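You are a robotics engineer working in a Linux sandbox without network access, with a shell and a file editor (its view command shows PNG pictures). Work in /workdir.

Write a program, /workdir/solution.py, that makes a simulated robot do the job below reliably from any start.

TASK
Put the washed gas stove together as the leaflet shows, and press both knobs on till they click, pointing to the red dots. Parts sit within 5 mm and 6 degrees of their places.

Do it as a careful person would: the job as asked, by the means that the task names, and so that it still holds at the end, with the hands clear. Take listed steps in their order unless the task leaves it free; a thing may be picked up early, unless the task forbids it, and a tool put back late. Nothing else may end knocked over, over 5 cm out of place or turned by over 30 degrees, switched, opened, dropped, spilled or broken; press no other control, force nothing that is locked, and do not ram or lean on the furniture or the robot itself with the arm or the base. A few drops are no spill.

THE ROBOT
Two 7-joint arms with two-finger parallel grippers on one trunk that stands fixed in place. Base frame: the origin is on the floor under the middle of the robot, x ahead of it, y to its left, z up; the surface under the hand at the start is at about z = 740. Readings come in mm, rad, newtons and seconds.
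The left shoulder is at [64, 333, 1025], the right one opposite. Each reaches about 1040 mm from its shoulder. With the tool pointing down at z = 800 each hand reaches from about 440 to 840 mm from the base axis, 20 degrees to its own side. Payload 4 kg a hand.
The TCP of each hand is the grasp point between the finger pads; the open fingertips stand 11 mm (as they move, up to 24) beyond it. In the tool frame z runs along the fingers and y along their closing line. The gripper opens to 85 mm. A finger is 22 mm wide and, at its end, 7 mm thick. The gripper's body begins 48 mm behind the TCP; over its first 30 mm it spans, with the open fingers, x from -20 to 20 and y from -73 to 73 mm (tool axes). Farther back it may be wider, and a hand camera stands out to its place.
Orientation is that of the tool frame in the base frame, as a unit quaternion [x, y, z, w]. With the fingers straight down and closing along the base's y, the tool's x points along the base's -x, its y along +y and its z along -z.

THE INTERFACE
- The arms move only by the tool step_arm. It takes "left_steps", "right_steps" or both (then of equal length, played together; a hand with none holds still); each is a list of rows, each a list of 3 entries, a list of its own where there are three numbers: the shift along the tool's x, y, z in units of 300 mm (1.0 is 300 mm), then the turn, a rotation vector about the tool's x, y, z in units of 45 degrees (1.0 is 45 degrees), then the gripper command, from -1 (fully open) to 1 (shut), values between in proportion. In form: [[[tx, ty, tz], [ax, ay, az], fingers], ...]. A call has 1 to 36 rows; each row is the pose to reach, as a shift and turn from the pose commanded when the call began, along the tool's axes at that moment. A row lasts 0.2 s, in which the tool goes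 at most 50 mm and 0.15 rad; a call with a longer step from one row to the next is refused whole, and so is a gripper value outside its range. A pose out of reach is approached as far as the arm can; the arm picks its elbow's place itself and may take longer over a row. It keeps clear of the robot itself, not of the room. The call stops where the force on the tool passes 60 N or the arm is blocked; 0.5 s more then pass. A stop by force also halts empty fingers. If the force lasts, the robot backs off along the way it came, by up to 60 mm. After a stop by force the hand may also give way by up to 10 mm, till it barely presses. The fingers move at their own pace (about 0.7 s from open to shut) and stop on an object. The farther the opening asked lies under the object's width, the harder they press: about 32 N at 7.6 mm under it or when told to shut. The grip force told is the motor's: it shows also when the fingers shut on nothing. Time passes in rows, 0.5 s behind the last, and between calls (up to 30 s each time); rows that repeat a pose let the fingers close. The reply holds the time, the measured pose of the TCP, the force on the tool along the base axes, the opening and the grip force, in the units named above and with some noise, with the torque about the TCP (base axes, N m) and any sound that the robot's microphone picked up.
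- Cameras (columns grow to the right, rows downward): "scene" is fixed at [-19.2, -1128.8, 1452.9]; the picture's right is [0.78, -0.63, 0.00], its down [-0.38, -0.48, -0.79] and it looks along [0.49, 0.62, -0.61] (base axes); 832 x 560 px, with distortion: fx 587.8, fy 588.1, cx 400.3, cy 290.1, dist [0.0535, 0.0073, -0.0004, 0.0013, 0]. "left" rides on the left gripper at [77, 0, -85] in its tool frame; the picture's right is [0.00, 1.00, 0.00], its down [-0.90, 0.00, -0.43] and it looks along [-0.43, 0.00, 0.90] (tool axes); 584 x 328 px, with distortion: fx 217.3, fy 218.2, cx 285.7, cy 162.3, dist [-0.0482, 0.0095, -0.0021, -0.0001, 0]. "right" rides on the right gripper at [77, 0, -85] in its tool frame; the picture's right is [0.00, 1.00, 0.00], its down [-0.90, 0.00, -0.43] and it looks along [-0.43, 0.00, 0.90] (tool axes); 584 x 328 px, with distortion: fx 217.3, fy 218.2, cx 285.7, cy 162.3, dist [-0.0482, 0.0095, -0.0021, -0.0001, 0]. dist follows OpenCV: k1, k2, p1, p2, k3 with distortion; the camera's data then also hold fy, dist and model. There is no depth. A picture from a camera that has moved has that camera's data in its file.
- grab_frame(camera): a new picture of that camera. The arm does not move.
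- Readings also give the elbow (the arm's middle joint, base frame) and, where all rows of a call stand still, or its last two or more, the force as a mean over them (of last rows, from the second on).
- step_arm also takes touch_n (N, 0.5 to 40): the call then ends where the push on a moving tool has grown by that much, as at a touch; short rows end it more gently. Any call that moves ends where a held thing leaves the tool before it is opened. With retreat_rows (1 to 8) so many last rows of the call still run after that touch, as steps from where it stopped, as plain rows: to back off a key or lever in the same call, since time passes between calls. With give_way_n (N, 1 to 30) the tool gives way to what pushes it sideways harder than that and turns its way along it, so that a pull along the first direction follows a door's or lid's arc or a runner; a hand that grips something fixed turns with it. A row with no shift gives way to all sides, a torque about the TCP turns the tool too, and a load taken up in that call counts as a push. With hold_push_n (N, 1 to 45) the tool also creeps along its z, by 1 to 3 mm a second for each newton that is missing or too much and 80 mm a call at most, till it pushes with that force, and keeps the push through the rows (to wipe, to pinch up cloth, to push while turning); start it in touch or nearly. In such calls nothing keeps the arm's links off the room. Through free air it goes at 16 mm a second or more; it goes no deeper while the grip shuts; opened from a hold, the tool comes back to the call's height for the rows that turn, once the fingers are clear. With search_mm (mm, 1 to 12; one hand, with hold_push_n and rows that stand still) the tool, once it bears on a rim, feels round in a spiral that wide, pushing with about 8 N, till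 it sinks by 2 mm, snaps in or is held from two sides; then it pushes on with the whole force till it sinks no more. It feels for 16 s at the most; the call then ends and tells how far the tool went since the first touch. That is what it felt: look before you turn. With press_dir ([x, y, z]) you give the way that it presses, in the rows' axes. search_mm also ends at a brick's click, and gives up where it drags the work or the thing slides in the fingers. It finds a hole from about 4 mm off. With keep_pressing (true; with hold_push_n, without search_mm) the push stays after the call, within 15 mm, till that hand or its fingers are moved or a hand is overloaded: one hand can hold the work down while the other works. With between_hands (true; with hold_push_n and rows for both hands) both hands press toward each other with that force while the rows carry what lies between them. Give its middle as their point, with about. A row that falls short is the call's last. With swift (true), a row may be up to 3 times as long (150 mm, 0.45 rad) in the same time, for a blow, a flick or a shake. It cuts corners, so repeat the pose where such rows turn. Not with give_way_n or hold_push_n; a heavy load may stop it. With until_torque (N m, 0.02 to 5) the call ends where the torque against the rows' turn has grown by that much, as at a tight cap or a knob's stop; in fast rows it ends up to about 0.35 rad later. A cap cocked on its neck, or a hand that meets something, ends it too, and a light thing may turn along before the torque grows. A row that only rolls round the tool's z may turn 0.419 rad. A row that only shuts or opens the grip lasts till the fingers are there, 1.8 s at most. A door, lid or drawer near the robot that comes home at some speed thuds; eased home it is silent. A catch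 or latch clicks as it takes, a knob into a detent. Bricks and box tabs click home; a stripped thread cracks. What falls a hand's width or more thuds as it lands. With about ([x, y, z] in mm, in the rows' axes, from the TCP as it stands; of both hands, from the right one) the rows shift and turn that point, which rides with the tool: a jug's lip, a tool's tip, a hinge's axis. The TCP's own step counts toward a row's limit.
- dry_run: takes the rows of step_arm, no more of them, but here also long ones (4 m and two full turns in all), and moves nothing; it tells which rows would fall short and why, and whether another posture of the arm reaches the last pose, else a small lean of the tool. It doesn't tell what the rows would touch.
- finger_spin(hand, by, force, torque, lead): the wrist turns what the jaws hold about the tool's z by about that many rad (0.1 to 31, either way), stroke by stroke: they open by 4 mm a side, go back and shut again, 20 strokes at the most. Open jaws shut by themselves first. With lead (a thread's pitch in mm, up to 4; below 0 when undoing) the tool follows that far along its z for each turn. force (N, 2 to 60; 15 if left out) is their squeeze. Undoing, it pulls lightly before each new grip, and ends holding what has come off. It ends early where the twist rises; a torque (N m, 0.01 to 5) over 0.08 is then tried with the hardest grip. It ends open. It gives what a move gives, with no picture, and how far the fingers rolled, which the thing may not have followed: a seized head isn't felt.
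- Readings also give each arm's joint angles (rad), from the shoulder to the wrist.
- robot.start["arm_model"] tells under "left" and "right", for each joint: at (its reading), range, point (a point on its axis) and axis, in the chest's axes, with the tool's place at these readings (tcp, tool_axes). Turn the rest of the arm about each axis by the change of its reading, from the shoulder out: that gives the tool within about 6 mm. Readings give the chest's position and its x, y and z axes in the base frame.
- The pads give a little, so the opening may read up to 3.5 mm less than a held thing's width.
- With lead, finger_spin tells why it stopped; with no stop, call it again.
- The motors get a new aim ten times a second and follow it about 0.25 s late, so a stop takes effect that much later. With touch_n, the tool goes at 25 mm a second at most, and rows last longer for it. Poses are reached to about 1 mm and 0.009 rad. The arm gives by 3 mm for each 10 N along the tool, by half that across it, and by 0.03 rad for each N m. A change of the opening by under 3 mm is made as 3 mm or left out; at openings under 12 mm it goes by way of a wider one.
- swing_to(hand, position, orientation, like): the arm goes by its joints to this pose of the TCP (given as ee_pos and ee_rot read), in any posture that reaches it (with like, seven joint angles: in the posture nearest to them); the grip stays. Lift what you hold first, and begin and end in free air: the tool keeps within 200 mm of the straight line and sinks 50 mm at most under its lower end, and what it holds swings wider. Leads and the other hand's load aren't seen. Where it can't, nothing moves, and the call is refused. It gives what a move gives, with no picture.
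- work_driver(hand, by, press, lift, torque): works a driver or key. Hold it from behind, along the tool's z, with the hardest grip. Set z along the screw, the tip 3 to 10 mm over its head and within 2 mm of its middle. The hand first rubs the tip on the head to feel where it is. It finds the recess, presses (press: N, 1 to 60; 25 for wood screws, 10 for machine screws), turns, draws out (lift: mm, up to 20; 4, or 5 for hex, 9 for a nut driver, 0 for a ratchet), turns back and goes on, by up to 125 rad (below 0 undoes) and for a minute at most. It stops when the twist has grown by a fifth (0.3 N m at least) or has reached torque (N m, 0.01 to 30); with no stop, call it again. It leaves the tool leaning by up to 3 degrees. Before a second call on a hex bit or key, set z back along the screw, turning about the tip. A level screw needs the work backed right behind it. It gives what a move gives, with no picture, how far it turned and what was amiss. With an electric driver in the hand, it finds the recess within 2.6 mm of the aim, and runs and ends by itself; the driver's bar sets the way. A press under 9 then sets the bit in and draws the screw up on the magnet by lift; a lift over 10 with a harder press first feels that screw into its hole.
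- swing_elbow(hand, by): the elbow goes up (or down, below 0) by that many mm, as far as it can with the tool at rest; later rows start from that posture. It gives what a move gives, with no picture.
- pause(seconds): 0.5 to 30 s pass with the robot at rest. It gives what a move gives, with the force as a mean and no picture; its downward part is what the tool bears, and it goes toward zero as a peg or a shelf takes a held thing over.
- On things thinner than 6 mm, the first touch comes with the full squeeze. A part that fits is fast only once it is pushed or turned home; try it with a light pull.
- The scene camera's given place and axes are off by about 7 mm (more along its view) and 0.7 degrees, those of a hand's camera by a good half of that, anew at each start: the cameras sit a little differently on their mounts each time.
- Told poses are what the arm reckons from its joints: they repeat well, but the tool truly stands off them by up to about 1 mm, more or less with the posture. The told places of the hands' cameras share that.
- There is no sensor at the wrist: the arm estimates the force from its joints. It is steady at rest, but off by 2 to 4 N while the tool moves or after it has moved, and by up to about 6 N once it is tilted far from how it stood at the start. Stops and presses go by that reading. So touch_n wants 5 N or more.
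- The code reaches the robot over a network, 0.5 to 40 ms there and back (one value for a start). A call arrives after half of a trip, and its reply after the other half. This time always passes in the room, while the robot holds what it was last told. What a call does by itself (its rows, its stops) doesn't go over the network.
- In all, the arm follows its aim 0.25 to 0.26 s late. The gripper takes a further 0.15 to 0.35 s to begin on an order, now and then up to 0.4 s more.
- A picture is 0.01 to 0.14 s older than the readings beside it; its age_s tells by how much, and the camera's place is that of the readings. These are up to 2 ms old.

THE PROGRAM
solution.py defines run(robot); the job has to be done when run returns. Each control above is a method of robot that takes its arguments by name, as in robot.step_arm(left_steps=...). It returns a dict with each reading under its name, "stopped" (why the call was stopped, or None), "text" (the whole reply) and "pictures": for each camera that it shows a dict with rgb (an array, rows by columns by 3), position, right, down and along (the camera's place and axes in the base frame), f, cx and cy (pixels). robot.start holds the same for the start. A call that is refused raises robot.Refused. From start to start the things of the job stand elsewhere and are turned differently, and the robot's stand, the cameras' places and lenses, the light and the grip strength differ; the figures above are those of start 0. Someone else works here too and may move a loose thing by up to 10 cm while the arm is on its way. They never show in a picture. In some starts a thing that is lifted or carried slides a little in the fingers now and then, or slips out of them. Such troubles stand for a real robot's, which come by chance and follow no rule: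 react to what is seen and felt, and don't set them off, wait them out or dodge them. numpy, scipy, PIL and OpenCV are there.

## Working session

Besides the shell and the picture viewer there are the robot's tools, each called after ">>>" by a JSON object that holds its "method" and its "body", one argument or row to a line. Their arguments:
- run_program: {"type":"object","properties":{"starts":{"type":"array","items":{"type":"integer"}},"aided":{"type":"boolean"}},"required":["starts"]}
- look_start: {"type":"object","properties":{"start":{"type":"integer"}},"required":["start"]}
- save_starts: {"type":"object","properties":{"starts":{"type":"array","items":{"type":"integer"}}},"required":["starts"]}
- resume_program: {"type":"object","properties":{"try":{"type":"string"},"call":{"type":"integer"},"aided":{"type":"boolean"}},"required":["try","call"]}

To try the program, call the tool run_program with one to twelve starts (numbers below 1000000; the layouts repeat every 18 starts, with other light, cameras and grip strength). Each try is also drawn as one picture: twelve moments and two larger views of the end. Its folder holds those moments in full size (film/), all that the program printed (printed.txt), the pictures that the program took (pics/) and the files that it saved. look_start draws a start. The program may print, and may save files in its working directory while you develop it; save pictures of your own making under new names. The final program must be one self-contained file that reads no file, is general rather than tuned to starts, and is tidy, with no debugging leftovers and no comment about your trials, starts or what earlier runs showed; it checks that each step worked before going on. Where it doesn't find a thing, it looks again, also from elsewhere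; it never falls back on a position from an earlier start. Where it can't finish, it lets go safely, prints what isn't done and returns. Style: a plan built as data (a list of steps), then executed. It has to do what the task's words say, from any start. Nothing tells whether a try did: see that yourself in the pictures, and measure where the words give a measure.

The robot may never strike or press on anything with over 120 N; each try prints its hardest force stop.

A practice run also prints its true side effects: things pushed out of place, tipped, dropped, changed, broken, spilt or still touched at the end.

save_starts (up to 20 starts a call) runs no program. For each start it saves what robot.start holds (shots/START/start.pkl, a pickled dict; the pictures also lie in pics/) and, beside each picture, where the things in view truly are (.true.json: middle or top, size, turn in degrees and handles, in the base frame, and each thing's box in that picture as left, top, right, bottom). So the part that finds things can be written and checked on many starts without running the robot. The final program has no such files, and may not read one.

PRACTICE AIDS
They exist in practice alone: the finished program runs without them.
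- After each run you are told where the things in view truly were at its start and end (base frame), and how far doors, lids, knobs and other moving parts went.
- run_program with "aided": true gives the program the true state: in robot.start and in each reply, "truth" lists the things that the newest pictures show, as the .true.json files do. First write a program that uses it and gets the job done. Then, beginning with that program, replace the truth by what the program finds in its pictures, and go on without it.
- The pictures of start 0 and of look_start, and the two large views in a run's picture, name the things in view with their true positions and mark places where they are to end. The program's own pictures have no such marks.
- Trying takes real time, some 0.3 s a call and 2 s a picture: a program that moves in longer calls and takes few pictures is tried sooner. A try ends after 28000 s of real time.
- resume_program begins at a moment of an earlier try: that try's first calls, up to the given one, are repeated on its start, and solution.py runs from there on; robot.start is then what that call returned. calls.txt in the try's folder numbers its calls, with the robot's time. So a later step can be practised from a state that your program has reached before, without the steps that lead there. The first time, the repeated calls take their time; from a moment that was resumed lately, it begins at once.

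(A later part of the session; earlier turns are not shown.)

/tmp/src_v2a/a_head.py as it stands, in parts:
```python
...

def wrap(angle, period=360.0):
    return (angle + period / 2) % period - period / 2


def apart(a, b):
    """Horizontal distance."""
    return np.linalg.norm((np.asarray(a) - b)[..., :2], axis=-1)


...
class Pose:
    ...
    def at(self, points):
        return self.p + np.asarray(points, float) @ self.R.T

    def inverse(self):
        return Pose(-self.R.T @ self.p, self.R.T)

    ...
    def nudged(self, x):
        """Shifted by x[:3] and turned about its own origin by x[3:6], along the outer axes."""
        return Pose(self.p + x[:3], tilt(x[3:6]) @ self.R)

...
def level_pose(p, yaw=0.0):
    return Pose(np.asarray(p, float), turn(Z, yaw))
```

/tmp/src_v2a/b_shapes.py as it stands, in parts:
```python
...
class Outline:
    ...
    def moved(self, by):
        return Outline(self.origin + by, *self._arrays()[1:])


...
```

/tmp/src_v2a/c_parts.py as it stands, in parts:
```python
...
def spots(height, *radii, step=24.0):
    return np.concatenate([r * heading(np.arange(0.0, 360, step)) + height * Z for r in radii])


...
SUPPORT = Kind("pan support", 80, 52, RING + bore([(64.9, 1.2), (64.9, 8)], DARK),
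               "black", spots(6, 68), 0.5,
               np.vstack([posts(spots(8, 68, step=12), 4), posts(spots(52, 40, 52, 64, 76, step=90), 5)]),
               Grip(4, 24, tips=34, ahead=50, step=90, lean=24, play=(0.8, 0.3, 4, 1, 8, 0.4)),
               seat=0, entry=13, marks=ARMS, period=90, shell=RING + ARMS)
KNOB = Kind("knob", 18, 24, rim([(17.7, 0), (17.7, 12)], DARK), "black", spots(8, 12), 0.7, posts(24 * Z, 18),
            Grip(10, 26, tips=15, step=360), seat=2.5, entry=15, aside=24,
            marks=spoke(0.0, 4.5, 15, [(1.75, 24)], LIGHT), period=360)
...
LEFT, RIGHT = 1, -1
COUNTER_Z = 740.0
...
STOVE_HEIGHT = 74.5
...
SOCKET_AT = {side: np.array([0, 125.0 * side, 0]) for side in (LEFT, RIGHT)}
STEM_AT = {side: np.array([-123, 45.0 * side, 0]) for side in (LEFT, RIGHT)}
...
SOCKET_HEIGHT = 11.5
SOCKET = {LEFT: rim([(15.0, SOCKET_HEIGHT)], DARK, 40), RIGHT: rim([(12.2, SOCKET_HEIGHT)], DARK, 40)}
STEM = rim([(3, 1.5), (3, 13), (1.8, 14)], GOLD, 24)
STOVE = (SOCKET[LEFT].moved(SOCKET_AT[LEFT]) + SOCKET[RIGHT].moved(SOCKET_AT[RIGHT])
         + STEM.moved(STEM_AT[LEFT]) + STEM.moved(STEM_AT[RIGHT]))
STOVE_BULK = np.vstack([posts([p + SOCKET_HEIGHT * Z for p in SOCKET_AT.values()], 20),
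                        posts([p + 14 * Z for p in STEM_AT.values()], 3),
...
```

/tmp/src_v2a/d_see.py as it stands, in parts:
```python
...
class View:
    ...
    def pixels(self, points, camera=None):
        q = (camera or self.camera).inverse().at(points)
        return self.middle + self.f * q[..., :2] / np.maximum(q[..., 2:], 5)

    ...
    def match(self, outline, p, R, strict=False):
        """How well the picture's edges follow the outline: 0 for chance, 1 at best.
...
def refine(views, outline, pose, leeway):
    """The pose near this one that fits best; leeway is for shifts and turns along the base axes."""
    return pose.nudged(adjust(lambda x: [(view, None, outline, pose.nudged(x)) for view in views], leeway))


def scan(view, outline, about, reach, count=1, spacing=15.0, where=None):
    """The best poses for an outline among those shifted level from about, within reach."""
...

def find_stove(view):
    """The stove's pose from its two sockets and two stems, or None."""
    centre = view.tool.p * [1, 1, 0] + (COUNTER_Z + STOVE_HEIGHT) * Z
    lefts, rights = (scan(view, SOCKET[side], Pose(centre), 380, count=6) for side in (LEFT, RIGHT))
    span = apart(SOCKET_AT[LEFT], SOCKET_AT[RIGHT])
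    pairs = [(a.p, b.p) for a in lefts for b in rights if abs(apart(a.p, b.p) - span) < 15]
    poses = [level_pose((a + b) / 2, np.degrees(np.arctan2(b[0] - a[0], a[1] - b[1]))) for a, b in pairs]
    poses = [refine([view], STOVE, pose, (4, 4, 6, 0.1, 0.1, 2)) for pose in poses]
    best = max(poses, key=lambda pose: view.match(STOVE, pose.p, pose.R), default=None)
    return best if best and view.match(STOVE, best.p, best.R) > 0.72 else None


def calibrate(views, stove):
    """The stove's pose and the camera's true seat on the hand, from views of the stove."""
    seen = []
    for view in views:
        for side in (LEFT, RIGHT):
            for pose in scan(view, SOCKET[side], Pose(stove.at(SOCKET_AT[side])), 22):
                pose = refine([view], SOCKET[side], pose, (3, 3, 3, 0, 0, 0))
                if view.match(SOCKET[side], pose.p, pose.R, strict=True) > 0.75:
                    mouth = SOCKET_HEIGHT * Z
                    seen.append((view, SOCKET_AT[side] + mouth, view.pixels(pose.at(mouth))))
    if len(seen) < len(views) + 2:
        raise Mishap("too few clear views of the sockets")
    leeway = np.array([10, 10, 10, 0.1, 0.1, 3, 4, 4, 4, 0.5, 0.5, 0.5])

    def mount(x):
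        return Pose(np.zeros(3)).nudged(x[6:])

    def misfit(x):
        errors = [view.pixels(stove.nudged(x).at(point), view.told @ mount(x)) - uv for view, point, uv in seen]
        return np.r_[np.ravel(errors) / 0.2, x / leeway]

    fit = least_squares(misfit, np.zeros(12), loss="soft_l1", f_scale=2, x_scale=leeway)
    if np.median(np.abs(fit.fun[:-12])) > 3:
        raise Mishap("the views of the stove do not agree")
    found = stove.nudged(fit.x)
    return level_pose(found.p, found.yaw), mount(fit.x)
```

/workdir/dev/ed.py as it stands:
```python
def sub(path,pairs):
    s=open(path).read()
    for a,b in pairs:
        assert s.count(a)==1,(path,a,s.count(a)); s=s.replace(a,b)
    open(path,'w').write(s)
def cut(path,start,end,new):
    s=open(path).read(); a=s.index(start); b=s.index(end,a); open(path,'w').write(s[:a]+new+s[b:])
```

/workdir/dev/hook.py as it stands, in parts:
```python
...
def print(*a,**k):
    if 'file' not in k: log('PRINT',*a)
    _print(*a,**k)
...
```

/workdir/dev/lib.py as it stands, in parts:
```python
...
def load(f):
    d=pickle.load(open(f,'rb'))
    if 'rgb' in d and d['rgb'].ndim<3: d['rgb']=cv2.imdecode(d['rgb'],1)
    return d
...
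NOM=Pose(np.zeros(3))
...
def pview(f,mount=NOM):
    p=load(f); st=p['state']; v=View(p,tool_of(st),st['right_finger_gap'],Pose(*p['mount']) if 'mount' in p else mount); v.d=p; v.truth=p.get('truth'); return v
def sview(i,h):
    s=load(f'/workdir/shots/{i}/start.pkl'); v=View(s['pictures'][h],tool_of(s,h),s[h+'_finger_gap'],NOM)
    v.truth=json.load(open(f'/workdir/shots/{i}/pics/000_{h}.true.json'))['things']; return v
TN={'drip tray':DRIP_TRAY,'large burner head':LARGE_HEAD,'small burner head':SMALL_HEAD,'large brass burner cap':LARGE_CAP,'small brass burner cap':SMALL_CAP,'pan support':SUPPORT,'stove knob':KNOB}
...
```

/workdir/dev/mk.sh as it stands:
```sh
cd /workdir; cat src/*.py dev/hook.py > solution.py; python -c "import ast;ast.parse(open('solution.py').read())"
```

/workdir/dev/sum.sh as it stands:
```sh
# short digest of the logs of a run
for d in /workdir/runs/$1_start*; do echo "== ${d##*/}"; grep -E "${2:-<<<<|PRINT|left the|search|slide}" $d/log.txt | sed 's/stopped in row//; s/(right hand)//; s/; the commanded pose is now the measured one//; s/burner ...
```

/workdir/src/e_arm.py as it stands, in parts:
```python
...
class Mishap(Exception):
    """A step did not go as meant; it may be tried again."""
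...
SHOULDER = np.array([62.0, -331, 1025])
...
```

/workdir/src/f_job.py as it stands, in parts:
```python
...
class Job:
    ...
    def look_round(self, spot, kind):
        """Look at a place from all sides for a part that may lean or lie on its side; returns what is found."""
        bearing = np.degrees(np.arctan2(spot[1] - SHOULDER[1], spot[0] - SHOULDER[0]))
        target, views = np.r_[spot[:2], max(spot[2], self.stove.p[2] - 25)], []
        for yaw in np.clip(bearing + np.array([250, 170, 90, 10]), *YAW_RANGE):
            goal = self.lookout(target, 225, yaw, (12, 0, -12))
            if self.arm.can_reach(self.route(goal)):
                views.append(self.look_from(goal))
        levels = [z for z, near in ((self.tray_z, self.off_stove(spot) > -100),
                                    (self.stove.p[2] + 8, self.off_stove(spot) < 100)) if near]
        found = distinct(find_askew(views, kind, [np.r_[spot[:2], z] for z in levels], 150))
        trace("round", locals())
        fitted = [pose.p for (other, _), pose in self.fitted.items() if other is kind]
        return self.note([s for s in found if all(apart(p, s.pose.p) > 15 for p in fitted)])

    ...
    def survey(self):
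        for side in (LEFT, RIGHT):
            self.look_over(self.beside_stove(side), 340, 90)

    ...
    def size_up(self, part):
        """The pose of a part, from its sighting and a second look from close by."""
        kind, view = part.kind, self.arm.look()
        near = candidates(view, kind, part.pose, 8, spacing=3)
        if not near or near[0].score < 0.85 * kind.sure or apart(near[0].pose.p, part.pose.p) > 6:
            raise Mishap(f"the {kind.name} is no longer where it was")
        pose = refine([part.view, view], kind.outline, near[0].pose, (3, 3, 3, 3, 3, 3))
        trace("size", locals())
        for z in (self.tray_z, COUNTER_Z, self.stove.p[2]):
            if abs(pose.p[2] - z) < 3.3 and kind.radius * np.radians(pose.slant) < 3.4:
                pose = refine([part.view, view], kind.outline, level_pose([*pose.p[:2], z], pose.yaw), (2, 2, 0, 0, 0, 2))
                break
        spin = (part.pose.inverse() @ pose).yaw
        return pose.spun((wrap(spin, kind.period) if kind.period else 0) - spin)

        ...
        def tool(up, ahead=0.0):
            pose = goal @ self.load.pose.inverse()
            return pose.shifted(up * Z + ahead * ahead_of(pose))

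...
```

View /workdir/pics/a.png

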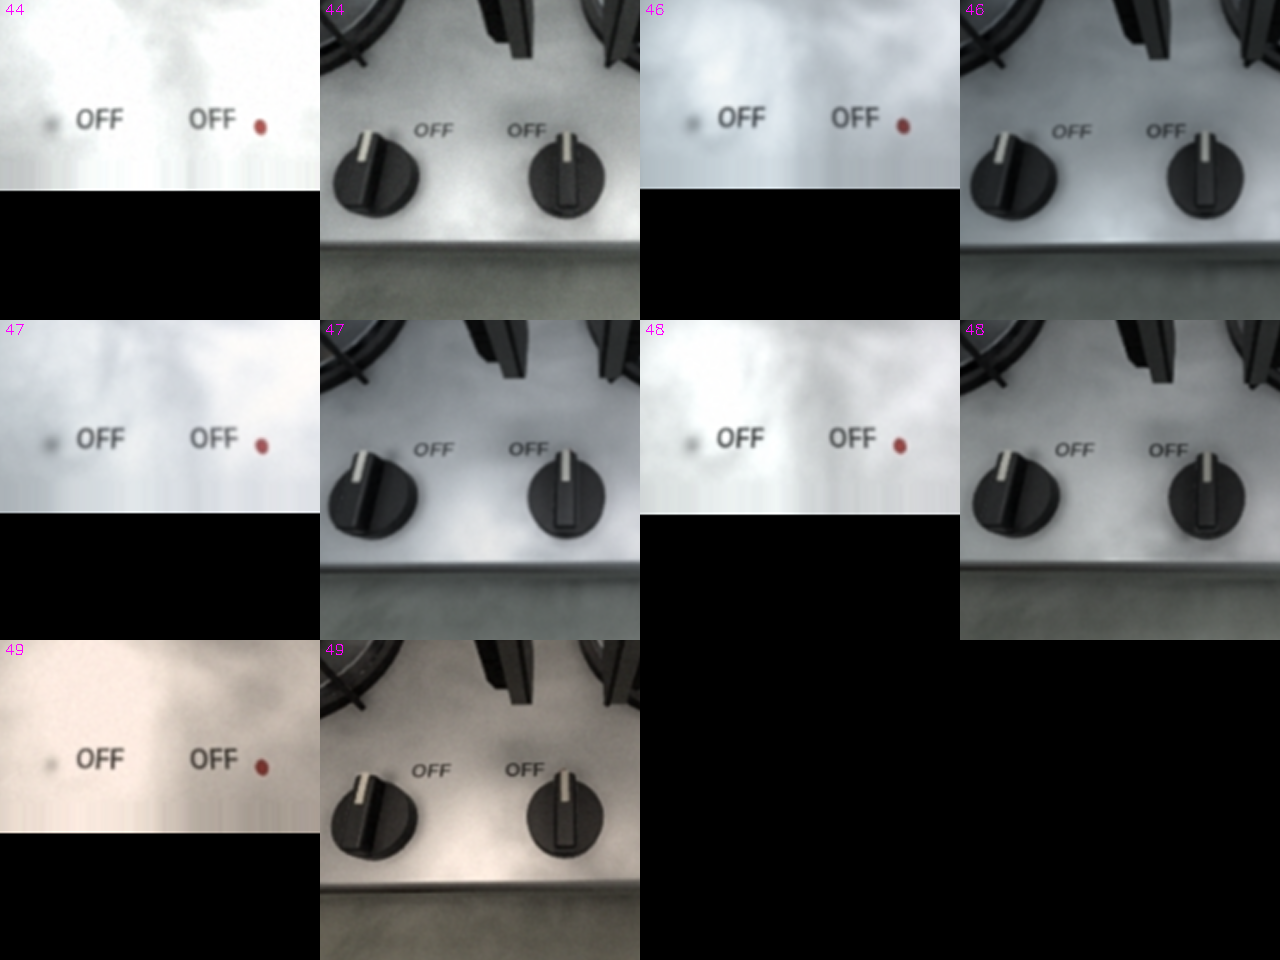

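```bash
cd /workdir && python - <<'EOF'
exec(open('dev/ed.py').read())
cut('src/d_see.py','def find_stove(view):','    leeway = np.array([10, 10, 10','''def find_stove(view):
    """The stove's pose from its two sockets and two stems, or None. Its distance follows from its size."""
    centre = view.tool.p * [1, 1, 0] + (COUNTER_Z + STOVE_HEIGHT) * Z
    lefts, rights = (scan(view, SOCKET[side], Pose(centre), 380, count=6) for side in (LEFT, RIGHT))
    poses = []
    for a, b in product(lefts, rights):
        size = apart(a.p, b.p) / apart(SOCKET_AT[LEFT], SOCKET_AT[RIGHT])
        if abs(size - 1) < 0.15:
            sight = (a.p + b.p) / 2 + SOCKET_HEIGHT * Z - view.camera.p
            pose = level_pose(view.camera.p + sight / size - SOCKET_HEIGHT * Z, bearing(a.p - b.p) - 90)
            poses.append(refine([view], STOVE, pose, (4, 4, 6, 0.5, 0.5, 2)))
    best = max(poses, key=lambda pose: view.match(STOVE, pose.p, pose.R), default=None)
    return level_pose(best.p, best.yaw) if best and view.match(STOVE, best.p, best.R) > 0.72 else None


def calibrate(views, stove):
    """The stove's pose and the camera's true seat on the hand, from views of the stove."""
    seen = []
    for view in views:
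        for side in (LEFT, RIGHT):
            for pose in scan(view, SOCKET[side], Pose(stove.at(SOCKET_AT[side])), 40):
                pose = refine([view], SOCKET[side], pose, (8, 8, 8, 0, 0, 0))
                if view.match(SOCKET[side], pose.p, pose.R, strict=True) > 0.75:
                    mouth = SOCKET_HEIGHT * Z
                    seen.append((view, SOCKET_AT[side] + mouth, view.pixels(pose.at(mouth))))
    if len(seen) < len(views) + 2:
        raise Mishap("too few clear views of the sockets")
''')
sub('src/d_see.py',[('np.array([10, 10, 10, 0.1, 0.1, 3, 4, 4, 4, 0.5, 0.5, 0.5])','np.array([15, 15, 20, 0.1, 0.1, 3, 5, 5, 10, 0.5, 0.5, 0.5])')])
sub('src/a_head.py',[('def wrap(angle','''def bearing(vector):
    return np.degrees(np.arctan2(vector[1], vector[0]))


def wrap(angle''')])
sub('src/f_job.py',[('''        bearing = np.degrees(np.arctan2(spot[1] - SHOULDER[1], spot[0] - SHOULDER[0]))
''',''),('np.clip(bearing + np.array','np.clip(bearing(spot - SHOULDER) + np.array')])
EOF
cat > dev/fs2.py <<'EOF'
exec(open('/workdir/dev/lib.py').read())
for k in range(1,6):
    v=pview(f'runs/024_start45/p{k:03d}.pkl'); s=find_stove(v); print(k, s and (s.p,s.yaw))
# perturbed mounts on logged calibration views
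rng=np.random.default_rng(1)
for d in sorted(glob.glob('runs/024_start4[46789]'))+sorted(glob.glob('runs/02[12]_start*')):
    last=load(sorted(glob.glob(d+'/p*.pkl'))[-1]); st0=Pose(*last['stove']); m0=Pose(*last['mount'])
    for trial in range(4):
        e=np.r_[rng.choice([-1,1],3)*[10,10,22],rng.choice([-1,1],3)*1.1]*(trial>0)
        E=NOM.nudged(e); vs=[pview(f'{d}/p{k:03d}.pkl') for k in range(1,8)]
        for v in vs:
            if trial: v.told=v.told@m0@E.inverse()
            v.camera=v.told
        r=find_stove(vs[0])
        if not r: print(d,e,'NOT FOUND'); continue
        try: st,m=calibrate(vs,r)
        except Mishap as x: print(d,e,x); continue
        ref=E if trial else m0
        print(d[5:],e[:3],'rough',(r.p-st0.p).round(0),'stove',st.p-st0.p,'%.2f'%(st.yaw-st0.yaw),'mount',m.p-ref.p)
EOF
OMP_NUM_THREADS=1 python dev/fs2.py; cat shots/0/pics/000_right.true.json 2>/dev/null | head -c 1500; ls shots
```

```text
1 (array([ 421.32, -438.45,  833.24]), np.float64(-0.36016884344255834))
2 None
3 (array([ 422.25, -438.49,  833.43]), np.float64(-0.3432214350107399))
4 None
5 (array([ 421.21, -439.1 ,  833.29]), np.float64(-0.34954490997541654))
024_start44 [-0.  0.  0.] rough [-1. -3.  2.] stove [-0.01  0.    0.04] 0.01 mount [-0.02  0.06 -0.03]
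024_start44 [ 10.  10. -22.] rough [-11. -15. -24.] stove [-0.04  0.03 -0.14] 0.03 mount [ 0.19 -0.17  0.18]
024_start44 [-10.  10. -22.] rough [-10.   1. -24.] stove [-0.07 -0.06 -0.1 ] -0.03 mount [ 0.35 -0.03  0.16]
024_start44 [-10. -10.  22.] rough [ 9.  3. 25.] stove [-0.    0.05  0.14] 0.08 mount [ 0.02  0.07 -0.06]
024_start46 [ 0. -0. -0.] rough [ 3.  1. -4.] stove [ 0.01 -0.03 -0.03] -0.02 mount [ 0.08 -0.06  0.01]
024_start46 [-10. -10.  22.] rough [-3. 17. 23.] stove [-0.02 -0.06 -0.13] -0.15 mount [ 0.28 -0.09  0.09]
024_start46 [ 10. -10.  22.] rough [-3. -4. 23.] stove [0.02 0.02 0.08] 0.02 mount [-0.22  0.05 -0.12]
024_start46 [-10. -10. -22.] rough [  9.  17. -19.] stove [-0.06  0.06  0.16] 0.10 mount [-0.02 -0.01 -0.15]
024_start47 [ 0.  0. -0.] rough [-2.  7.  5.] stove [-0.01 -0.02 -0.01] 0.01 mount [ 0.05 -0.04  0.01]
024_start47 [ 10. -10.  22.] rough [-3. -4. 23.] stove [0.   0.07 0.08] 0.12 mount [-0.27  0.13 -0.1 ]
024_start47 [-10.  10. -22.] rough [-10.  16. -24.] stove [-0.01  0.07 -0.03] 0.09 mount [-0.1   0.09 -0.02]
024_start47 [-10.  10. -22.] rough [  4.   1. -22.] stove [0.03 0.06 0.08] 0.14 mount [-0.15 -0.11  0.08]
024_start48 [-0. -0.  0.] rough [-1.  0. -1.] stove [0.01 0.03 0.11] -0.02 mount [-0.12  0.14 -0.06]
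024_start48 [-10. -10. -22.] rough [ 23.   2. -18.] stove [ 0.09 -0.33 -0.18] 0.04 mount [0.16 0.03 0.24]
024_start48 [-10.  10.  22.] rough [-24.  16.  18.] stove [ 0.1  -0.15 -0.17] 0.05 mount [-0.08  0.05  0.19]
024_start48 [10. 10. 22.] rough [-10. -17.  18.] stove [0.1  0.04 0.05] 0.00 mount [-0.26 -0.16  0.02]
024_start49 [-0. -0.  0.] rough [-3. -5.  2.] stove [ 0.03 -0.01  0.06] 0.01 mount [-0.15  0.03  0.  ]
024_start49 [10. 10. 22.] rough [-23. -18.  17.] stove [ 0.36  0.16 -0.16] -0.13 mount [-0.89  0.41  0.35]
024_start49 [-10. -10. -22.] rough [  8.  17. -18.] stove [-0.04  0.09  0.05] 0.03 mount [ 0.02  0.15 -0.05]
024_start49 [10. 10. 22.] rough [-10.  -3.  21.] stove [0.06 0.1  0.2 ] 0.03 mount [-0.51 -0.19  0.07]
021_start1 [ 0. -0.  0.] rough [-6. -1.  1.] stove [-0.02 -0.04 -0.05] -0.02 mount [0.13 0.02 0.11]
021_start1 [-10.  10. -22.] rough [  5.   3. -23.] stove [ 0.07 -0.04  0.2 ] -0.07 mount [-0.19  0.11 -0.07]
021_start1 [-10. -10.  22.] rough [ 8.  3. 24.] stove [0.03 0.01 0.19] -0.05 mount [-0.03  0.26  0.03]
021_start1 [10. 10. 22.] rough [-22.  -3.  19.] stove [-0.1   0.27  0.28] -0.06 mount [-0.11 -0.39 -0.14]
021_start5 [-0.  0.  0.] rough [ 2. -2.  0.] stove [0.03 0.03 0.01] 0.00 mount [-0.11 -0.    0.01]
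021_start5 [ 10. -10. -22.] rough [ 22.  -3. -15.] stove [0.16 0.24 0.07] 0.01 mount [-0.72 -0.12  0.03]
021_start5 [ 10.  10. -22.] rough [  3.  -4. -22.] stove [0.03 0.1  0.12] 0.09 mount [-0.39 -0.16 -0.05]
021_start5 [-10. -10.  22.] rough [10.  4. 25.] stove [0.04 0.02 0.04] 0.01 mount [-0.   -0.08 -0.02]
022_start10 [ 0.  0. -0.] rough [-6. -1. -8.] stove [-0.02 -0.04  0.01] -0.01 mount [ 0.22  0.1  -0.02]
022_start10 [-10. -10. -22.] rough [  9.   3. -19.] stove [ 0.02 -0.07  0.03] -0.14 mount [ 0.16  0.28 -0.06]
022_start10 [-10.  10.  22.] rough [-23.   4.  17.] stove [-0.18  0.16  0.18] -0.17 mount [ 0.27 -0.62 -0.2 ]
022_start10 [ 10. -10.  22.] rough [ -4. -16.  23.] stove [ 0.02  0.   -0.03] -0.10 mount [0.15 0.12 0.06]
022_start2 [ 0. -0. -0.] rough [-1. -0.  4.] stove [-0.02  0.    0.03] 0.02 mount [-0.11  0.13  0.03]
022_start2 [-10.  10.  22.] rough [-9. 17. 21.] stove [0.03 0.08 0.1 ] 0.02 mount [-0.39 -0.28 -0.02]
022_start2 [ 10.  10. -22.] rough [  3.  -4. -22.] stove [-0.02  0.12 -0.12] 0.11 mount [-0.38 -0.52  0.17]
022_start2 [-10. -10.  22.] rough [10.  4. 25.] stove [0.01 0.03 0.06] -0.07 mount [-0.11 -0.02  0.  ]
022_start6 [ 0.  0. -0.] rough [ 1. -5.  3.] stove [-0.01  0.02 -0.05] 0.02 mount [0.   0.01 0.  ]
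022_start6 [-10. -10.  22.] rough [-4.  2. 22.] stove [-0.    0.04  0.08] 0.01 mount [-0.3   0.27 -0.04]
022_start6 [-10.  10.  22.] rough [-22.  18.  21.] stove [0.17 0.28 0.15] -0.04 mount [-0.63  0.15 -0.07]
022_start6 [-10. -10. -22.] rough [ 24.   4. -18.] stove [ 0.08  0.12 -0.  ] 0.00 mount [-0.22  0.05  0.07]
{"time_s": 0.0, "things": [{"name": "gas stove", "centre": [450.0, -350.0, 784.0], "size": [479.0, 260.0, 89.0], "yaw": -90.0, "tilt": 0, "foot_top_z": [740.0, 829.0], "box": [287, 44, 587, 198]}, {"name": "drip tray", "centre": [383.0, -742.0, 750.0], "size": [124.0, 124.0, 13.0], "yaw": -32.0, "tilt": 0, "foot_top_z": [744.0, 757.0], "box": [165, 46, 236, 121]}, {"name": "large burner head", "centre": [509.0, -861.0, 757.0], "size": [57.0, 57.0, 26.0], "yaw": -32.0, "tilt": 0, "foot_top_z": [744.0, 770.0], "box": [134, 140, 165, 168]}, {"name": "large brass burner cap", "centre": [400.0, -877.0, 754.0], "size": [59.0, 59.0, 20.0], "yaw": -32.0, "tilt": 0, "foot_top_z": [744.0, 763.0], "box": [112, 78, 147, 113]}, {"name": "pan support", "centre": [567.0, -714.0, 770.0], "size": [160.0, 160.0, 52.0], "yaw": -32.0, "tilt": 0, "foot_top_z": [744.0, 796.0], "box": [184, 145, 262, 216]}, {"name": "drip tray", "centre": [419.0, 16.0, 750.0], "size": [124.0, 124.0, 13.0], "yaw": -46.0, "tilt": 0, "foot_top_z": [744.0, 757.0], "box": [560, 88, 587, 141]}, {"name": "small burner head", "centre": [517.0, 159.0, 757.0], "size": [46.0, 46.0, 26.0], "yaw": -46.0, "tilt": 0, "foot_top_z": [744.0, 770.0]}, {"name": "small brass burner cap", "centre": [407.0, 152.0, 754.0], "size": [48.0, 48.0, 20.0], "yaw": -46.0, "tilt": 0, "foot_top_z": [744.0, 763.0]}, {"name": "pan support", "centre": [605.0, 28.0, 770.0], "size": [160.0, 160.0, 52.0], "yaw": -46.0, "tilt": 0, "foot_top_z":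 [744.0, 790
1
10
11
12
13
14
15
16
17
2
3
4
5
6
7
8
9
```

>>> {"method": "save_starts", "body": {
  "starts": [100,101,102,103,104,105,106,107,108,109,110,111,112,113,114,115,116,117,118,119]
}}

```text
shots/100: start.pkl, pics/000_scene.true.json, pics/000_right.true.json, pics/000_left.true.json
shots/101: start.pkl, pics/000_scene.true.json, pics/000_right.true.json, pics/000_left.true.json
shots/102: start.pkl, pics/000_scene.true.json, pics/000_right.true.json, pics/000_left.true.json
shots/103: start.pkl, pics/000_scene.true.json, pics/000_right.true.json, pics/000_left.true.json
shots/104: start.pkl, pics/000_scene.true.json, pics/000_right.true.json, pics/000_left.true.json
shots/105: start.pkl, pics/000_scene.true.json, pics/000_right.true.json, pics/000_left.true.json
shots/106: start.pkl, pics/000_scene.true.json, pics/000_right.true.json, pics/000_left.true.json
shots/107: start.pkl, pics/000_scene.true.json, pics/000_right.true.json, pics/000_left.true.json
shots/108: start.pkl, pics/000_scene.true.json, pics/000_right.true.json, pics/000_left.true.json
shots/109: start.pkl, pics/000_scene.true.json, pics/000_right.true.json, pics/000_left.true.json
shots/110: start.pkl, pics/000_scene.true.json, pics/000_right.true.json, pics/000_left.true.json
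shots/111: start.pkl, pics/000_scene.true.json, pics/000_right.true.json, pics/000_left.true.json
shots/112: start.pkl, pics/000_scene.true.json, pics/000_right.true.json, pics/000_left.true.json
shots/113: start.pkl, pics/000_scene.true.json, pics/000_right.true.json, pics/000_left.true.json
shots/114: start.pkl, pics/000_scene.true.json, pics/000_right.true.json, pics/000_left.true.json
shots/115: start.pkl, pics/000_scene.true.json, pics/000_right.true.json, pics/000_left.true.json
shots/116: start.pkl, pics/000_scene.true.json, pics/000_right.true.json, pics/000_left.true.json
shots/117: start.pkl, pics/000_scene.true.json, pics/000_right.true.json, pics/000_left.true.json
shots/118: start.pkl, pics/000_scene.true.json, pics/000_right.true.json, pics/000_left.true.json
shots/119: start.pkl, pics/000_scene.true.json, pics/000_right.true.json, pics/000_left.true.json
```

>>> {"method": "save_starts", "body": {
  "starts": [120,121,122,123,124,125,126,127,128,129,130,131,132,133,134,135,136,137,138,139]
}}

```text
shots/120: start.pkl, pics/000_scene.true.json, pics/000_right.true.json, pics/000_left.true.json
shots/121: start.pkl, pics/000_scene.true.json, pics/000_right.true.json, pics/000_left.true.json
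shots/122: start.pkl, pics/000_scene.true.json, pics/000_right.true.json, pics/000_left.true.json
shots/123: start.pkl, pics/000_scene.true.json, pics/000_right.true.json, pics/000_left.true.json
shots/124: start.pkl, pics/000_scene.true.json, pics/000_right.true.json, pics/000_left.true.json
shots/125: start.pkl, pics/000_scene.true.json, pics/000_right.true.json, pics/000_left.true.json
shots/126: start.pkl, pics/000_scene.true.json, pics/000_right.true.json, pics/000_left.true.json
shots/127: start.pkl, pics/000_scene.true.json, pics/000_right.true.json, pics/000_left.true.json
shots/128: start.pkl, pics/000_scene.true.json, pics/000_right.true.json, pics/000_left.true.json
shots/129: start.pkl, pics/000_scene.true.json, pics/000_right.true.json, pics/000_left.true.json
shots/130: start.pkl, pics/000_scene.true.json, pics/000_right.true.json, pics/000_left.true.json
shots/131: start.pkl, pics/000_scene.true.json, pics/000_right.true.json, pics/000_left.true.json
shots/132: start.pkl, pics/000_scene.true.json, pics/000_right.true.json, pics/000_left.true.json
shots/133: start.pkl, pics/000_scene.true.json, pics/000_right.true.json, pics/000_left.true.json
shots/134: start.pkl, pics/000_scene.true.json, pics/000_right.true.json, pics/000_left.true.json
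shots/135: start.pkl, pics/000_scene.true.json, pics/000_right.true.json, pics/000_left.true.json
shots/136: start.pkl, pics/000_scene.true.json, pics/000_right.true.json, pics/000_left.true.json
shots/137: start.pkl, pics/000_scene.true.json, pics/000_right.true.json, pics/000_left.true.json
shots/138: start.pkl, pics/000_scene.true.json, pics/000_right.true.json, pics/000_left.true.json
shots/139: start.pkl, pics/000_scene.true.json, pics/000_right.true.json, pics/000_left.true.json
```

>>> {"method": "save_starts", "body": {
  "starts": [140,141,142,143,144,145,146,147,148,149,150,151,152,153,154,155,156,157,158,159]
}}

```text
shots/140: start.pkl, pics/000_scene.true.json, pics/000_right.true.json, pics/000_left.true.json
shots/141: start.pkl, pics/000_scene.true.json, pics/000_right.true.json, pics/000_left.true.json
shots/142: start.pkl, pics/000_scene.true.json, pics/000_right.true.json, pics/000_left.true.json
shots/143: start.pkl, pics/000_scene.true.json, pics/000_right.true.json, pics/000_left.true.json
shots/144: start.pkl, pics/000_scene.true.json, pics/000_right.true.json, pics/000_left.true.json
shots/145: start.pkl, pics/000_scene.true.json, pics/000_right.true.json, pics/000_left.true.json
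shots/146: start.pkl, pics/000_scene.true.json, pics/000_right.true.json, pics/000_left.true.json
shots/147: start.pkl, pics/000_scene.true.json, pics/000_right.true.json, pics/000_left.true.json
shots/148: start.pkl, pics/000_scene.true.json, pics/000_right.true.json, pics/000_left.true.json
shots/149: start.pkl, pics/000_scene.true.json, pics/000_right.true.json, pics/000_left.true.json
shots/150: start.pkl, pics/000_scene.true.json, pics/000_right.true.json, pics/000_left.true.json
shots/151: start.pkl, pics/000_scene.true.json, pics/000_right.true.json, pics/000_left.true.json
shots/152: start.pkl, pics/000_scene.true.json, pics/000_right.true.json, pics/000_left.true.json
shots/153: start.pkl, pics/000_scene.true.json, pics/000_right.true.json, pics/000_left.true.json
shots/154: start.pkl, pics/000_scene.true.json, pics/000_right.true.json, pics/000_left.true.json
shots/155: start.pkl, pics/000_scene.true.json, pics/000_right.true.json, pics/000_left.true.json
shots/156: start.pkl, pics/000_scene.true.json, pics/000_right.true.json, pics/000_left.true.json
shots/157: start.pkl, pics/000_scene.true.json, pics/000_right.true.json, pics/000_left.true.json
shots/158: start.pkl, pics/000_scene.true.json, pics/000_right.true.json, pics/000_left.true.json
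shots/159: start.pkl, pics/000_scene.true.json, pics/000_right.true.json, pics/000_left.true.json
```

>>> {"method": "save_starts", "body": {
  "starts": [160,161,162,163,164,165,166,167,168,169,170,171,172,173,174,175,176,177,178,45]
}}

```text
shots/160: start.pkl, pics/000_scene.true.json, pics/000_right.true.json, pics/000_left.true.json
shots/161: start.pkl, pics/000_scene.true.json, pics/000_right.true.json, pics/000_left.true.json
shots/162: start.pkl, pics/000_scene.true.json, pics/000_right.true.json, pics/000_left.true.json
shots/163: start.pkl, pics/000_scene.true.json, pics/000_right.true.json, pics/000_left.true.json
shots/164: start.pkl, pics/000_scene.true.json, pics/000_right.true.json, pics/000_left.true.json
shots/165: start.pkl, pics/000_scene.true.json, pics/000_right.true.json, pics/000_left.true.json
shots/166: start.pkl, pics/000_scene.true.json, pics/000_right.true.json, pics/000_left.true.json
shots/167: start.pkl, pics/000_scene.true.json, pics/000_right.true.json, pics/000_left.true.json
shots/168: start.pkl, pics/000_scene.true.json, pics/000_right.true.json, pics/000_left.true.json
shots/169: start.pkl, pics/000_scene.true.json, pics/000_right.true.json, pics/000_left.true.json
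shots/170: start.pkl, pics/000_scene.true.json, pics/000_right.true.json, pics/000_left.true.json
shots/171: start.pkl, pics/000_scene.true.json, pics/000_right.true.json, pics/000_left.true.json
shots/172: start.pkl, pics/000_scene.true.json, pics/000_right.true.json, pics/000_left.true.json
shots/173: start.pkl, pics/000_scene.true.json, pics/000_right.true.json, pics/000_left.true.json
shots/174: start.pkl, pics/000_scene.true.json, pics/000_right.true.json, pics/000_left.true.json
shots/175: start.pkl, pics/000_scene.true.json, pics/000_right.true.json, pics/000_left.true.json
shots/176: start.pkl, pics/000_scene.true.json, pics/000_right.true.json, pics/000_left.true.json
shots/177: start.pkl, pics/000_scene.true.json, pics/000_right.true.json, pics/000_left.true.json
shots/178: start.pkl, pics/000_scene.true.json, pics/000_right.true.json, pics/000_left.true.json
shots/45: start.pkl, pics/000_scene.true.json, pics/000_right.true.json, pics/000_left.true.json
```

```bash
cd /workdir && cat > dev/survey.py <<'EOF'
exec(open('/workdir/dev/lib.py').read())
import os
def one(i):
    s=load(f'/workdir/shots/{i}/start.pkl'); pic=s['pictures']['right']; v=sview(i,'right')
    T=[t for t in v.truth if 'box' in t and t['name'] in TN and TN[t['name']] not in (SUPPORT,KNOB)]
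    K=np.array([[pic['f'],0,pic['cx']],[0,pic['fy'],pic['cy']],[0,0,1]]); D=np.array(pic['dist'],float)
    def res(x):
        cam=v.told@NOM.nudged(x); out=[]
        for t in T:
            k=TN[t['name']]; c=np.array(t['centre']); z0=t['foot_top_z'][0]
            prof={'drip':[(62,12.5),(55,0)],'head':[(k.radius,25.5),(k.radius,8)],'cap':[(k.radius,13),(k.radius,6),(0.8*k.radius,16)]}[[w for w in('drip','head','cap') if w in k.name][0]]
            P=np.concatenate([spots(z0+h,r,step=10) for r,h in prof])+[c[0],c[1],0]
            uv=cv2.projectPoints(cam.inverse().at(P),np.zeros(3),np.zeros(3),K,D)[0][:,0]
            b=np.array(t['box'],float)
            if b[0]<3 or b[1]<3 or b[2]>580 or b[3]>324: continue
            out+=list((uv.min(0)+uv.max(0))/2-(b[:2]+b[2:])/2)
        return np.r_[out,x/[5,5,15,.5,.5,.5]*0.6]
    f=least_squares(res,np.zeros(6)); st=find_stove(v)
    rgb=np.asarray(pic['rgb'],np.float32); g=rgb.mean(2)
    hp=g-cv2.GaussianBlur(g,(0,0),1.0); noise=np.median(np.abs(hp))*1.48
    gx=np.abs(cv2.Sobel(g,cv2.CV_32F,1,0))/8; gs=np.abs(cv2.Sobel(cv2.GaussianBlur(g,(0,0),2),cv2.CV_32F,1,0))/8
    m=rgb.reshape(-1,3).mean(0)
    return i,(len(f.fun)-6)//2,f.x[2],(st.p[2]-814.5 if st else np.nan),np.median(g),(g>250).mean(),noise,np.percentile(gx,99.5)/np.percentile(gs,99.5),m[0]/m[1],m[2]/m[1],pic['f']
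if __name__=='__main__':
    from multiprocessing import Pool
    I=sorted(int(d) for d in os.listdir('shots') if int(d)>=int(sys.argv[1]))
    R=np.array(Pool(2).map(one,I)); np.save('/tmp/survey.npy',R)
    names='start n dz_box dz_stove median sat noise sharp r/g b/g f'.split()
    for k in range(2,11):
        o=np.argsort(R[:,k]); o=o[~np.isnan(R[o,k])]
        print(names[k],'n',len(o),'low',[(int(R[j,0]),round(R[j,k],2)) for j in o[:4]],'med %.2f'%np.nanmedian(R[:,k]),'high',[(int(R[j,0]),round(R[j,k],2)) for j in o[-4:]])
EOF
OMP_NUM_THREADS=1 python dev/survey.py 0 | sed 's/np.float64//g'
```

```text
dz_box n 98 low [(165, (-16.81)), (177, (-9.75)), (176, (-7.99)), (118, (-7.94))] med 3.49 high [(135, (10.27)), (17, (11.83)), (102, (12.63)), (45, (23.1))]
dz_stove n 85 low [(123, (-55.32)), (118, (-9.14)), (146, (-8.61)), (173, (-7.17))] med 1.00 high [(115, (8.25)), (15, (8.48)), (102, (12.25)), (45, (18.85))]
median n 98 low [(114, (90.0)), (15, (90.67)), (128, (90.67)), (105, (95.67))] med 111.67 high [(109, (134.67)), (45, (135.0)), (168, (135.67)), (167, (141.67))]
sat n 98 low [(3, (0.0)), (4, (0.0)), (5, (0.0)), (9, (0.0))] med 0.01 high [(12, (0.06)), (167, (0.06)), (11, (0.06)), (6, (0.07))]
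noise n 98 low [(161, (0.72)), (120, (0.73)), (10, (0.78)), (149, (0.83))] med 1.27 high [(115, (2.17)), (114, (2.18)), (122, (2.26)), (117, (2.37))]
sharp n 98 low [(161, (1.6)), (128, (1.68)), (7, (1.68)), (120, (1.7))] med 2.09 high [(126, (2.57)), (150, (2.57)), (173, (2.7)), (117, (2.78))]
r/g n 98 low [(9, (0.85)), (177, (0.87)), (126, (0.88)), (112, (0.88))] med 0.94 high [(122, (1.01)), (17, (1.01)), (4, (1.03)), (158, (1.05))]
b/g n 98 low [(17, (0.91)), (173, (0.93)), (142, (0.95)), (165, (0.95))] med 1.00 high [(174, (1.07)), (157, (1.08)), (139, (1.08)), (126, (1.08))]
f n 98 low [(0, (217.3)), (1, (217.3)), (2, (217.3)), (3, (217.3))] med 217.30 high [(175, (217.3)), (176, (217.3)), (177, (217.3)), (178, (217.3))]
```

```bash
cd /workdir && cat > dev/fs3.py <<'EOF'
exec(open('/workdir/dev/lib.py').read())
import os
PARTS=(SOCKET[LEFT].moved(SOCKET_AT[LEFT]),SOCKET[RIGHT].moved(SOCKET_AT[RIGHT]),STEM.moved(STEM_AT[LEFT]),STEM.moved(STEM_AT[RIGHT]))
def allposes(view):
    centre = view.tool.p * [1, 1, 0] + (COUNTER_Z + STOVE_HEIGHT) * Z
    lefts, rights = (scan(view, SOCKET[side], Pose(centre), 380, count=6) for side in (LEFT, RIGHT))
    poses = []
    for a, b in product(lefts, rights):
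        size = apart(a.p, b.p) / 250
        if abs(size - 1) < 0.15:
            sight = (a.p + b.p) / 2 + SOCKET_HEIGHT * Z - view.camera.p
            pose = level_pose(view.camera.p + sight / size - SOCKET_HEIGHT * Z, bearing(a.p - b.p) - 90)
            poses.append(refine([view], STOVE, pose, (4, 4, 6, 0.5, 0.5, 2)))
    return poses
def one(a):
    if a[0]=='s':
        v=sview(a[1],'right'); t=[t for t in v.truth if t['name']=='gas stove']
        if not t: return []
        c=np.array(t[0]['centre'])+[25,9.5,30.5]
    else:
        v=pview(a[1]+'/p001.pkl'); last=load(sorted(glob.glob(a[1]+'/p*.pkl'))[-1])
        if not last.get('stove'): return []
        c=last['stove'][0]; v.camera=v.told
    return [(a[0]=='s',a[1],apart(p.p,c)<25 and abs(p.yaw)<5,v.match(STOVE,p.p,p.R),v.match(STOVE,p.p,p.R,strict=True),[float(v.match(o,p.p,p.R,strict=True)) for o in PARTS]) for p in allposes(v)]
if __name__=='__main__':
    from multiprocessing import Pool
    A=[('s',int(d)) for d in os.listdir('shots')]+[('r',d) for d in sorted(glob.glob('runs/01[2-9]_start*')+glob.glob('runs/02*_start*')) if os.path.exists(d+'/p001.pkl')]
    R=sum(Pool(2).map(one,A),[])
    f=lambda r:'%s %.2f %.2f %s'%(r[1],r[3],r[4],np.array(r[5]))
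    for S in (True,False):
        T=sorted([r for r in R if r[2] and r[0]==S],key=lambda r:r[4]); F=sorted([r for r in R if not r[2] and r[0]==S],key=lambda r:-r[4])
        print('start views' if S else 'run views',len(T),len(F)); [print('  true ',f(r)) for r in T[:7]]; [print('  false',f(r)) for r in F[:7]]
EOF
OMP_NUM_THREADS=1 python dev/fs3.py
```

```text
start views 84 739
  true  132 0.89 0.89 [0.99 1.   0.   0.  ]
  true  45 0.89 0.89 [0.99 1.   0.   0.  ]
  true  145 0.89 0.89 [0.99 1.   0.   0.  ]
  true  167 0.89 0.89 [1. 1. 0. 0.]
  true  111 0.89 0.89 [1. 1. 0. 0.]
  true  128 0.99 0.94 [0.92 0.98 0.97 0.9 ]
  true  7 0.99 0.96 [0.95 0.98 0.97 0.92]
  false 16 0.82 0.76 [0.74 0.96 0.   0.  ]
  false 117 0.79 0.75 [0.99 0.89 0.25 0.61]
  false 112 0.84 0.75 [0.75 0.93 0.   0.  ]
  false 135 0.75 0.71 [0.99 0.91 0.01 0.58]
  false 16 0.83 0.69 [0.65 0.89 0.   0.  ]
  false 101 0.78 0.68 [0.57 0.98 0.   0.36]
  false 106 0.70 0.68 [0.51 0.97 0.   0.25]
run views 36 293
  true  runs/013_start2 0.99 0.97 [0.98 0.99 0.96 0.92]
  true  runs/016_start25 0.99 0.97 [0.99 0.99 0.94 0.93]
  true  runs/022_start2 0.99 0.98 [0.99 0.99 0.97 0.94]
  true  runs/014_start7 0.99 0.98 [0.99 0.99 0.96 0.94]
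  true  runs/019_start42 0.99 0.98 [1.   1.   0.94 0.94]
  true  runs/014_start12 0.99 0.98 [1.   1.   0.91 0.98]
  true  runs/015_start15 0.99 0.98 [1.   0.99 0.97 0.94]
  false runs/014_start11 0.94 0.81 [0.72 0.93 0.37 0.  ]
  false runs/012_start1 0.72 0.69 [0.98 0.88 0.05 0.51]
  false runs/016_start23 0.83 0.68 [0.56 0.96 0.   0.43]
  false runs/021_start1 0.72 0.68 [0.98 0.89 0.03 0.5 ]
  false runs/016_start19 0.72 0.68 [0.99 0.9  0.01 0.46]
  false runs/015_start13 0.74 0.67 [0.99 0.89 0.01 0.42]
  false runs/014_start7 0.73 0.67 [0.99 0.91 0.09 0.31]
```

```bash
cd /workdir && python - <<'EOF'
exec(open('dev/ed.py').read())
sub('src/c_parts.py',[('''STOVE = (SOCKET[LEFT].moved(SOCKET_AT[LEFT]) + SOCKET[RIGHT].moved(SOCKET_AT[RIGHT])
         + STEM.moved(STEM_AT[LEFT]) + STEM.moved(STEM_AT[RIGHT]))
''','''LANDMARKS = [SOCKET[side].moved(p) for side, p in SOCKET_AT.items()] + [STEM.moved(p) for p in STEM_AT.values()]
STOVE = reduce(add, LANDMARKS)
''')])
sub('src/d_see.py',[('''    best = max(poses, key=lambda pose: view.match(STOVE, pose.p, pose.R), default=None)
    return level_pose(best.p, best.yaw) if best and view.match(STOVE, best.p, best.R) > 0.72 else None
''','''
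    def weakest(pose):
        return min(view.match(mark, pose.p, pose.R, strict=True) for mark in LANDMARKS)

    best = max(poses, key=weakest, default=None)
    return level_pose(best.p, best.yaw) if best and weakest(best) > 0.55 else None
''')])
sub('src/f_job.py',[('''                pose = refine([part.view, view], kind.outline, level_pose([*pose.p[:2], z], pose.yaw), (2, 2, 0, 0, 0, 2))
''','''                upright = level_pose([*pose.p[:2], z], pose.yaw)
                pose = refine([part.view, view], kind.outline, upright, (2, 2, 0, 0, 0, 2))
''')])
s=open('dev/fs3.py').read()
s=s.replace("key=lambda r:r[4])","key=lambda r:min(r[5]))").replace("key=lambda r:-r[4])","key=lambda r:-min(r[5]))").replace("T[:7]","T[:9]").replace("F[:7]","F[:3]")
open('dev/fs3.py','w').write(s)
EOF
OMP_NUM_THREADS=1 python dev/fs3.py; OMP_NUM_THREADS=1 python dev/fs2.py | grep -E "NOT|few|agree|^[0-9] "; sh dev/mk.sh
```

```text
start views 84 739
  true  132 0.89 0.89 [0.99 1.   0.   0.  ]
  true  145 0.89 0.89 [0.99 1.   0.   0.  ]
  true  111 0.89 0.89 [1. 1. 0. 0.]
  true  167 0.89 0.89 [1. 1. 0. 0.]
  true  45 0.89 0.89 [0.99 1.   0.   0.  ]
  true  128 0.99 0.94 [0.92 0.98 0.97 0.9 ]
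  true  112 0.99 0.97 [0.99 1.   0.92 0.97]
  true  7 0.99 0.96 [0.95 0.98 0.97 0.92]
  true  139 0.99 0.98 [0.99 1.   0.97 0.93]
  false 106 0.75 0.56 [0.73 0.45 0.5  0.52]
  false 111 0.63 0.47 [0.49 0.57 0.41 0.34]
  false 129 0.75 0.55 [0.7  0.54 0.53 0.33]
run views 36 293
  true  runs/014_start12 0.99 0.98 [1.   1.   0.91 0.98]
  true  runs/013_start2 0.99 0.97 [0.98 0.99 0.96 0.92]
  true  runs/016_start25 0.99 0.97 [0.99 0.99 0.94 0.93]
  true  runs/014_start7 0.99 0.98 [0.99 0.99 0.96 0.94]
  true  runs/015_start13 0.99 0.98 [0.99 0.99 0.94 0.98]
  true  runs/019_start42 0.99 0.98 [1.   1.   0.94 0.94]
  true  runs/015_start15 0.99 0.98 [1.   0.99 0.97 0.94]
  true  runs/022_start2 0.99 0.98 [0.99 0.99 0.97 0.94]
  true  runs/022_start10 0.99 0.98 [1.   0.99 0.96 0.95]
  false runs/013_start5 0.69 0.55 [0.6  0.45 0.64 0.53]
  false runs/021_start5 0.68 0.52 [0.67 0.44 0.45 0.46]
  false runs/016_start24 0.74 0.49 [0.43 0.48 0.43 0.64]
Still running in the background as job /tmp/bash_jobs.1000/5aca47250f46 (pid 6938).
```

```bash
cd /workdir && tail -6 /tmp/bash_jobs.1000/5aca47250f46/stdout; sed -i 's/weakest(best) > 0.55/weakest(best) > 0.68/' src/d_see.py; sh dev/mk.sh; sh dev/sum.sh 024 'PRINT|left the|search|slide|round|over' 200 | sed -n 1,40p
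```

```text
  false runs/016_start24 0.74 0.49 [0.43 0.48 0.43 0.64]
1 (array([ 421.32, -438.45,  833.24]), np.float64(-0.36016884344255834))
2 None
3 (array([ 422.25, -438.49,  833.43]), np.float64(-0.3432214350107399))
4 None
5 (array([ 421.21, -439.1 ,  833.29]), np.float64(-0.34954490997541654))
== 024_start44
 31 p008 over [445.2 28.7 744.2] ['small cap 0.98 [396. 108. 744.]', 'knob 0.87 [611. 112. 744.]', 'pan support 0.81 [589. -22. 743.]', 'small burner head 0.65 [506. 113. 744.]']
 40 p009 over [ 445. -811.3 744.2] ['knob 0.93 [ 523. -879. 744.]', 'large head 0.90 [ 422. -904. 746.]', 'large burner cap 0.90 [ 314. -927. 744.]', 'drip tray 0.88 [ 289. -794. 746.]', 'pan support 
 48 p010 over [ 289. -794.2 746. ] ['drip tray 0.90 [ 288. -794. 745.]', 'large cap 0.80 [ 313. -927. 744.]', 'pan support 0.76 [ 469. -754. 744.]', 'large burner head 0.73 [ 421. -905. 744.]']
 70 p013 load drip tray gap 4.8 slide [ 0.1 -0.1 -0.6 4.5 0.3 0.1]
 72 p014 load drip tray gap 4.8 slide [ 0.1 -0.1 -0.6 4.5 0.3 0.1]
 74 p015 load drip tray gap 4.8 slide [ 0.1 -0.1 -0.6 4.5 0.3 0.1]
 86 p017 over [ 445. -811.3 744.2] ['large cap 0.93 [ 315. -927. 744.]', 'knob 0.93 [ 524. -879. 744.]', 'large burner head 0.91 [ 422. -904. 746.]', 'pan support 0.73 [ 470. -754. 743.]']
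 96 p018 over [445.2 28.7 744.2] ['small cap 0.97 [397. 108. 744.]', 'knob 0.88 [612. 112. 744.]', 'pan support 0.80 [589. -22. 743.]', 'small burner head 0.66 [507. 112. 744.]', 'drip tray 0.59 [403.
 117 p021 load drip tray gap 4.8 slide [-0.2 -0.1 -1.6 3. 0.1 -0.1]
 119 p022 load drip tray gap 4.8 slide [-0.2 -0.1 -1.6 3. 0.1 -0.1]
 124 p023 load drip tray gap 4.8 slide [-0.1 -0. -2.6 3. -0.1 -0. ]
 135 p025 over [ 421.8 -904.4 745.8] ['large head 0.94 [ 421. -904. 745.]', 'large burner cap 0.93 [ 314. -927. 744.]', 'knob 0.91 [ 523. -878. 744.]', 'pan support 0.76 [ 470. -754. 744.]']
 153 p026 PRINT fit the large head on the left: the fingers missed the large burner head
 155 p027 over [ 421.4 -904.4 744.7] ['large head 0.94 [ 366. -826. 746.]', 'large burner cap 0.93 [ 314. -927. 744.]', 'knob 0.91 [ 523. -878. 744.]', 'pan support 0.76 [ 470. -754. 744.]']
 177 p030 load large head gap 56.4 slide [-0.1 -0.2 -0.4 -0.1 -0. -0. ]
 178 p031 load large head gap 56.4 slide [-0.1 -0.2 -0.4 -0.1 -0. -0. ]
 181 p032 load large head gap 56.4 slide [-0.1 -0.2 -0.4 -0.1 -0. -0. ]
 192 p034 over [506.7 112.4 744.3] ['small cap 0.95 [396. 109. 744.]', 'knob 0.91 [611. 112. 744.]', 'small burner head 0.81 [506. 113. 744.]', 'pan support 0.80 [589. -22. 743.]']
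 230 p041 over [ 313.7 -927. 743.9] ['large cap 0.93 [ 313. -927. 744.]', 'knob 0.92 [ 523. -879. 744.]']
 253 p045 load large cap gap 58.4 slide [ 0.2 -0.3 0.3 -0. 0.7 -0. ]
 255 p046 load large cap gap 58.4 slide [ 0.2 -0.3 0.3 -0. 0.7 -0. ]
 266 p048 over [396.1 108.8 744.2] ['small cap 0.96 [396. 109. 744.]', 'pan support 0.76 [589. -23. 743.]']
 280 p050 heard/stop None 4 : the held thing left the tool [396.4 108.6 892.3]
 280 p050 PRINT fit the small cap on the right: the arm was stopped: 4 : the held thing left the tool
 294 p053 round small cap [396.5 108.8 744.2] [('0.94', array([393.7, 112.4, 753.3]), 5)] []
 338 p057 over [403.3 -26.1 744.5] ['small cap 0.97 [403. -26. 744.]', 'knob 0.89 [612. 112. 744.]', 'pan support 0.73 [589. -22. 744.]']
 359 p061 load small cap gap 47.2 slide [0.3 0.1 0.6 0. 0.8 0. ]
 361 p062 load small cap gap 47.2 slide [0.3 0.1 0.6 0. 0.8 0. ]
 374 p064 over [589.2 -22.3 743.7] ['knob 0.90 [611. 112. 744.]', 'pan support 0.82 [589. -22. 744.]']
 399 p068 load pan support gap 4.0 slide [ 0.5 -0.2 -0.6 -0. -4.5 0. ]
 405 p069 load pan support gap 4.0 slide [ 0.5 -0.2 -0.6 -0. -4.5 0. ]
 419 p071 over [ 469.8 -753.6 744.1] ['knob 0.89 [ 523. -879. 744.]', 'pan support 0.75 [ 469. -754. 744.]']
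 466 p078 over [611.1 111.6 743.7] ['knob 0.91 [611. 111. 744.]']
 495 p082 over [403.5 -26.7 744.5] ['knob 0.93 [403. -26. 744.]']
 534 p089 over [ 523.4 -878.8 743.7] ['knob 0.92 [ 523. -878. 744.]']
 561 p093 over [ 288. -794. 744.5] ['knob 0.91 [ 290. -794. 745.]']
 592 p098 search [-1. -1.2 1.7] [1.0, 0.3, 0.6] None None yaw 0
 618 p105 PRINT The stove is put together.
== 024_start45
```

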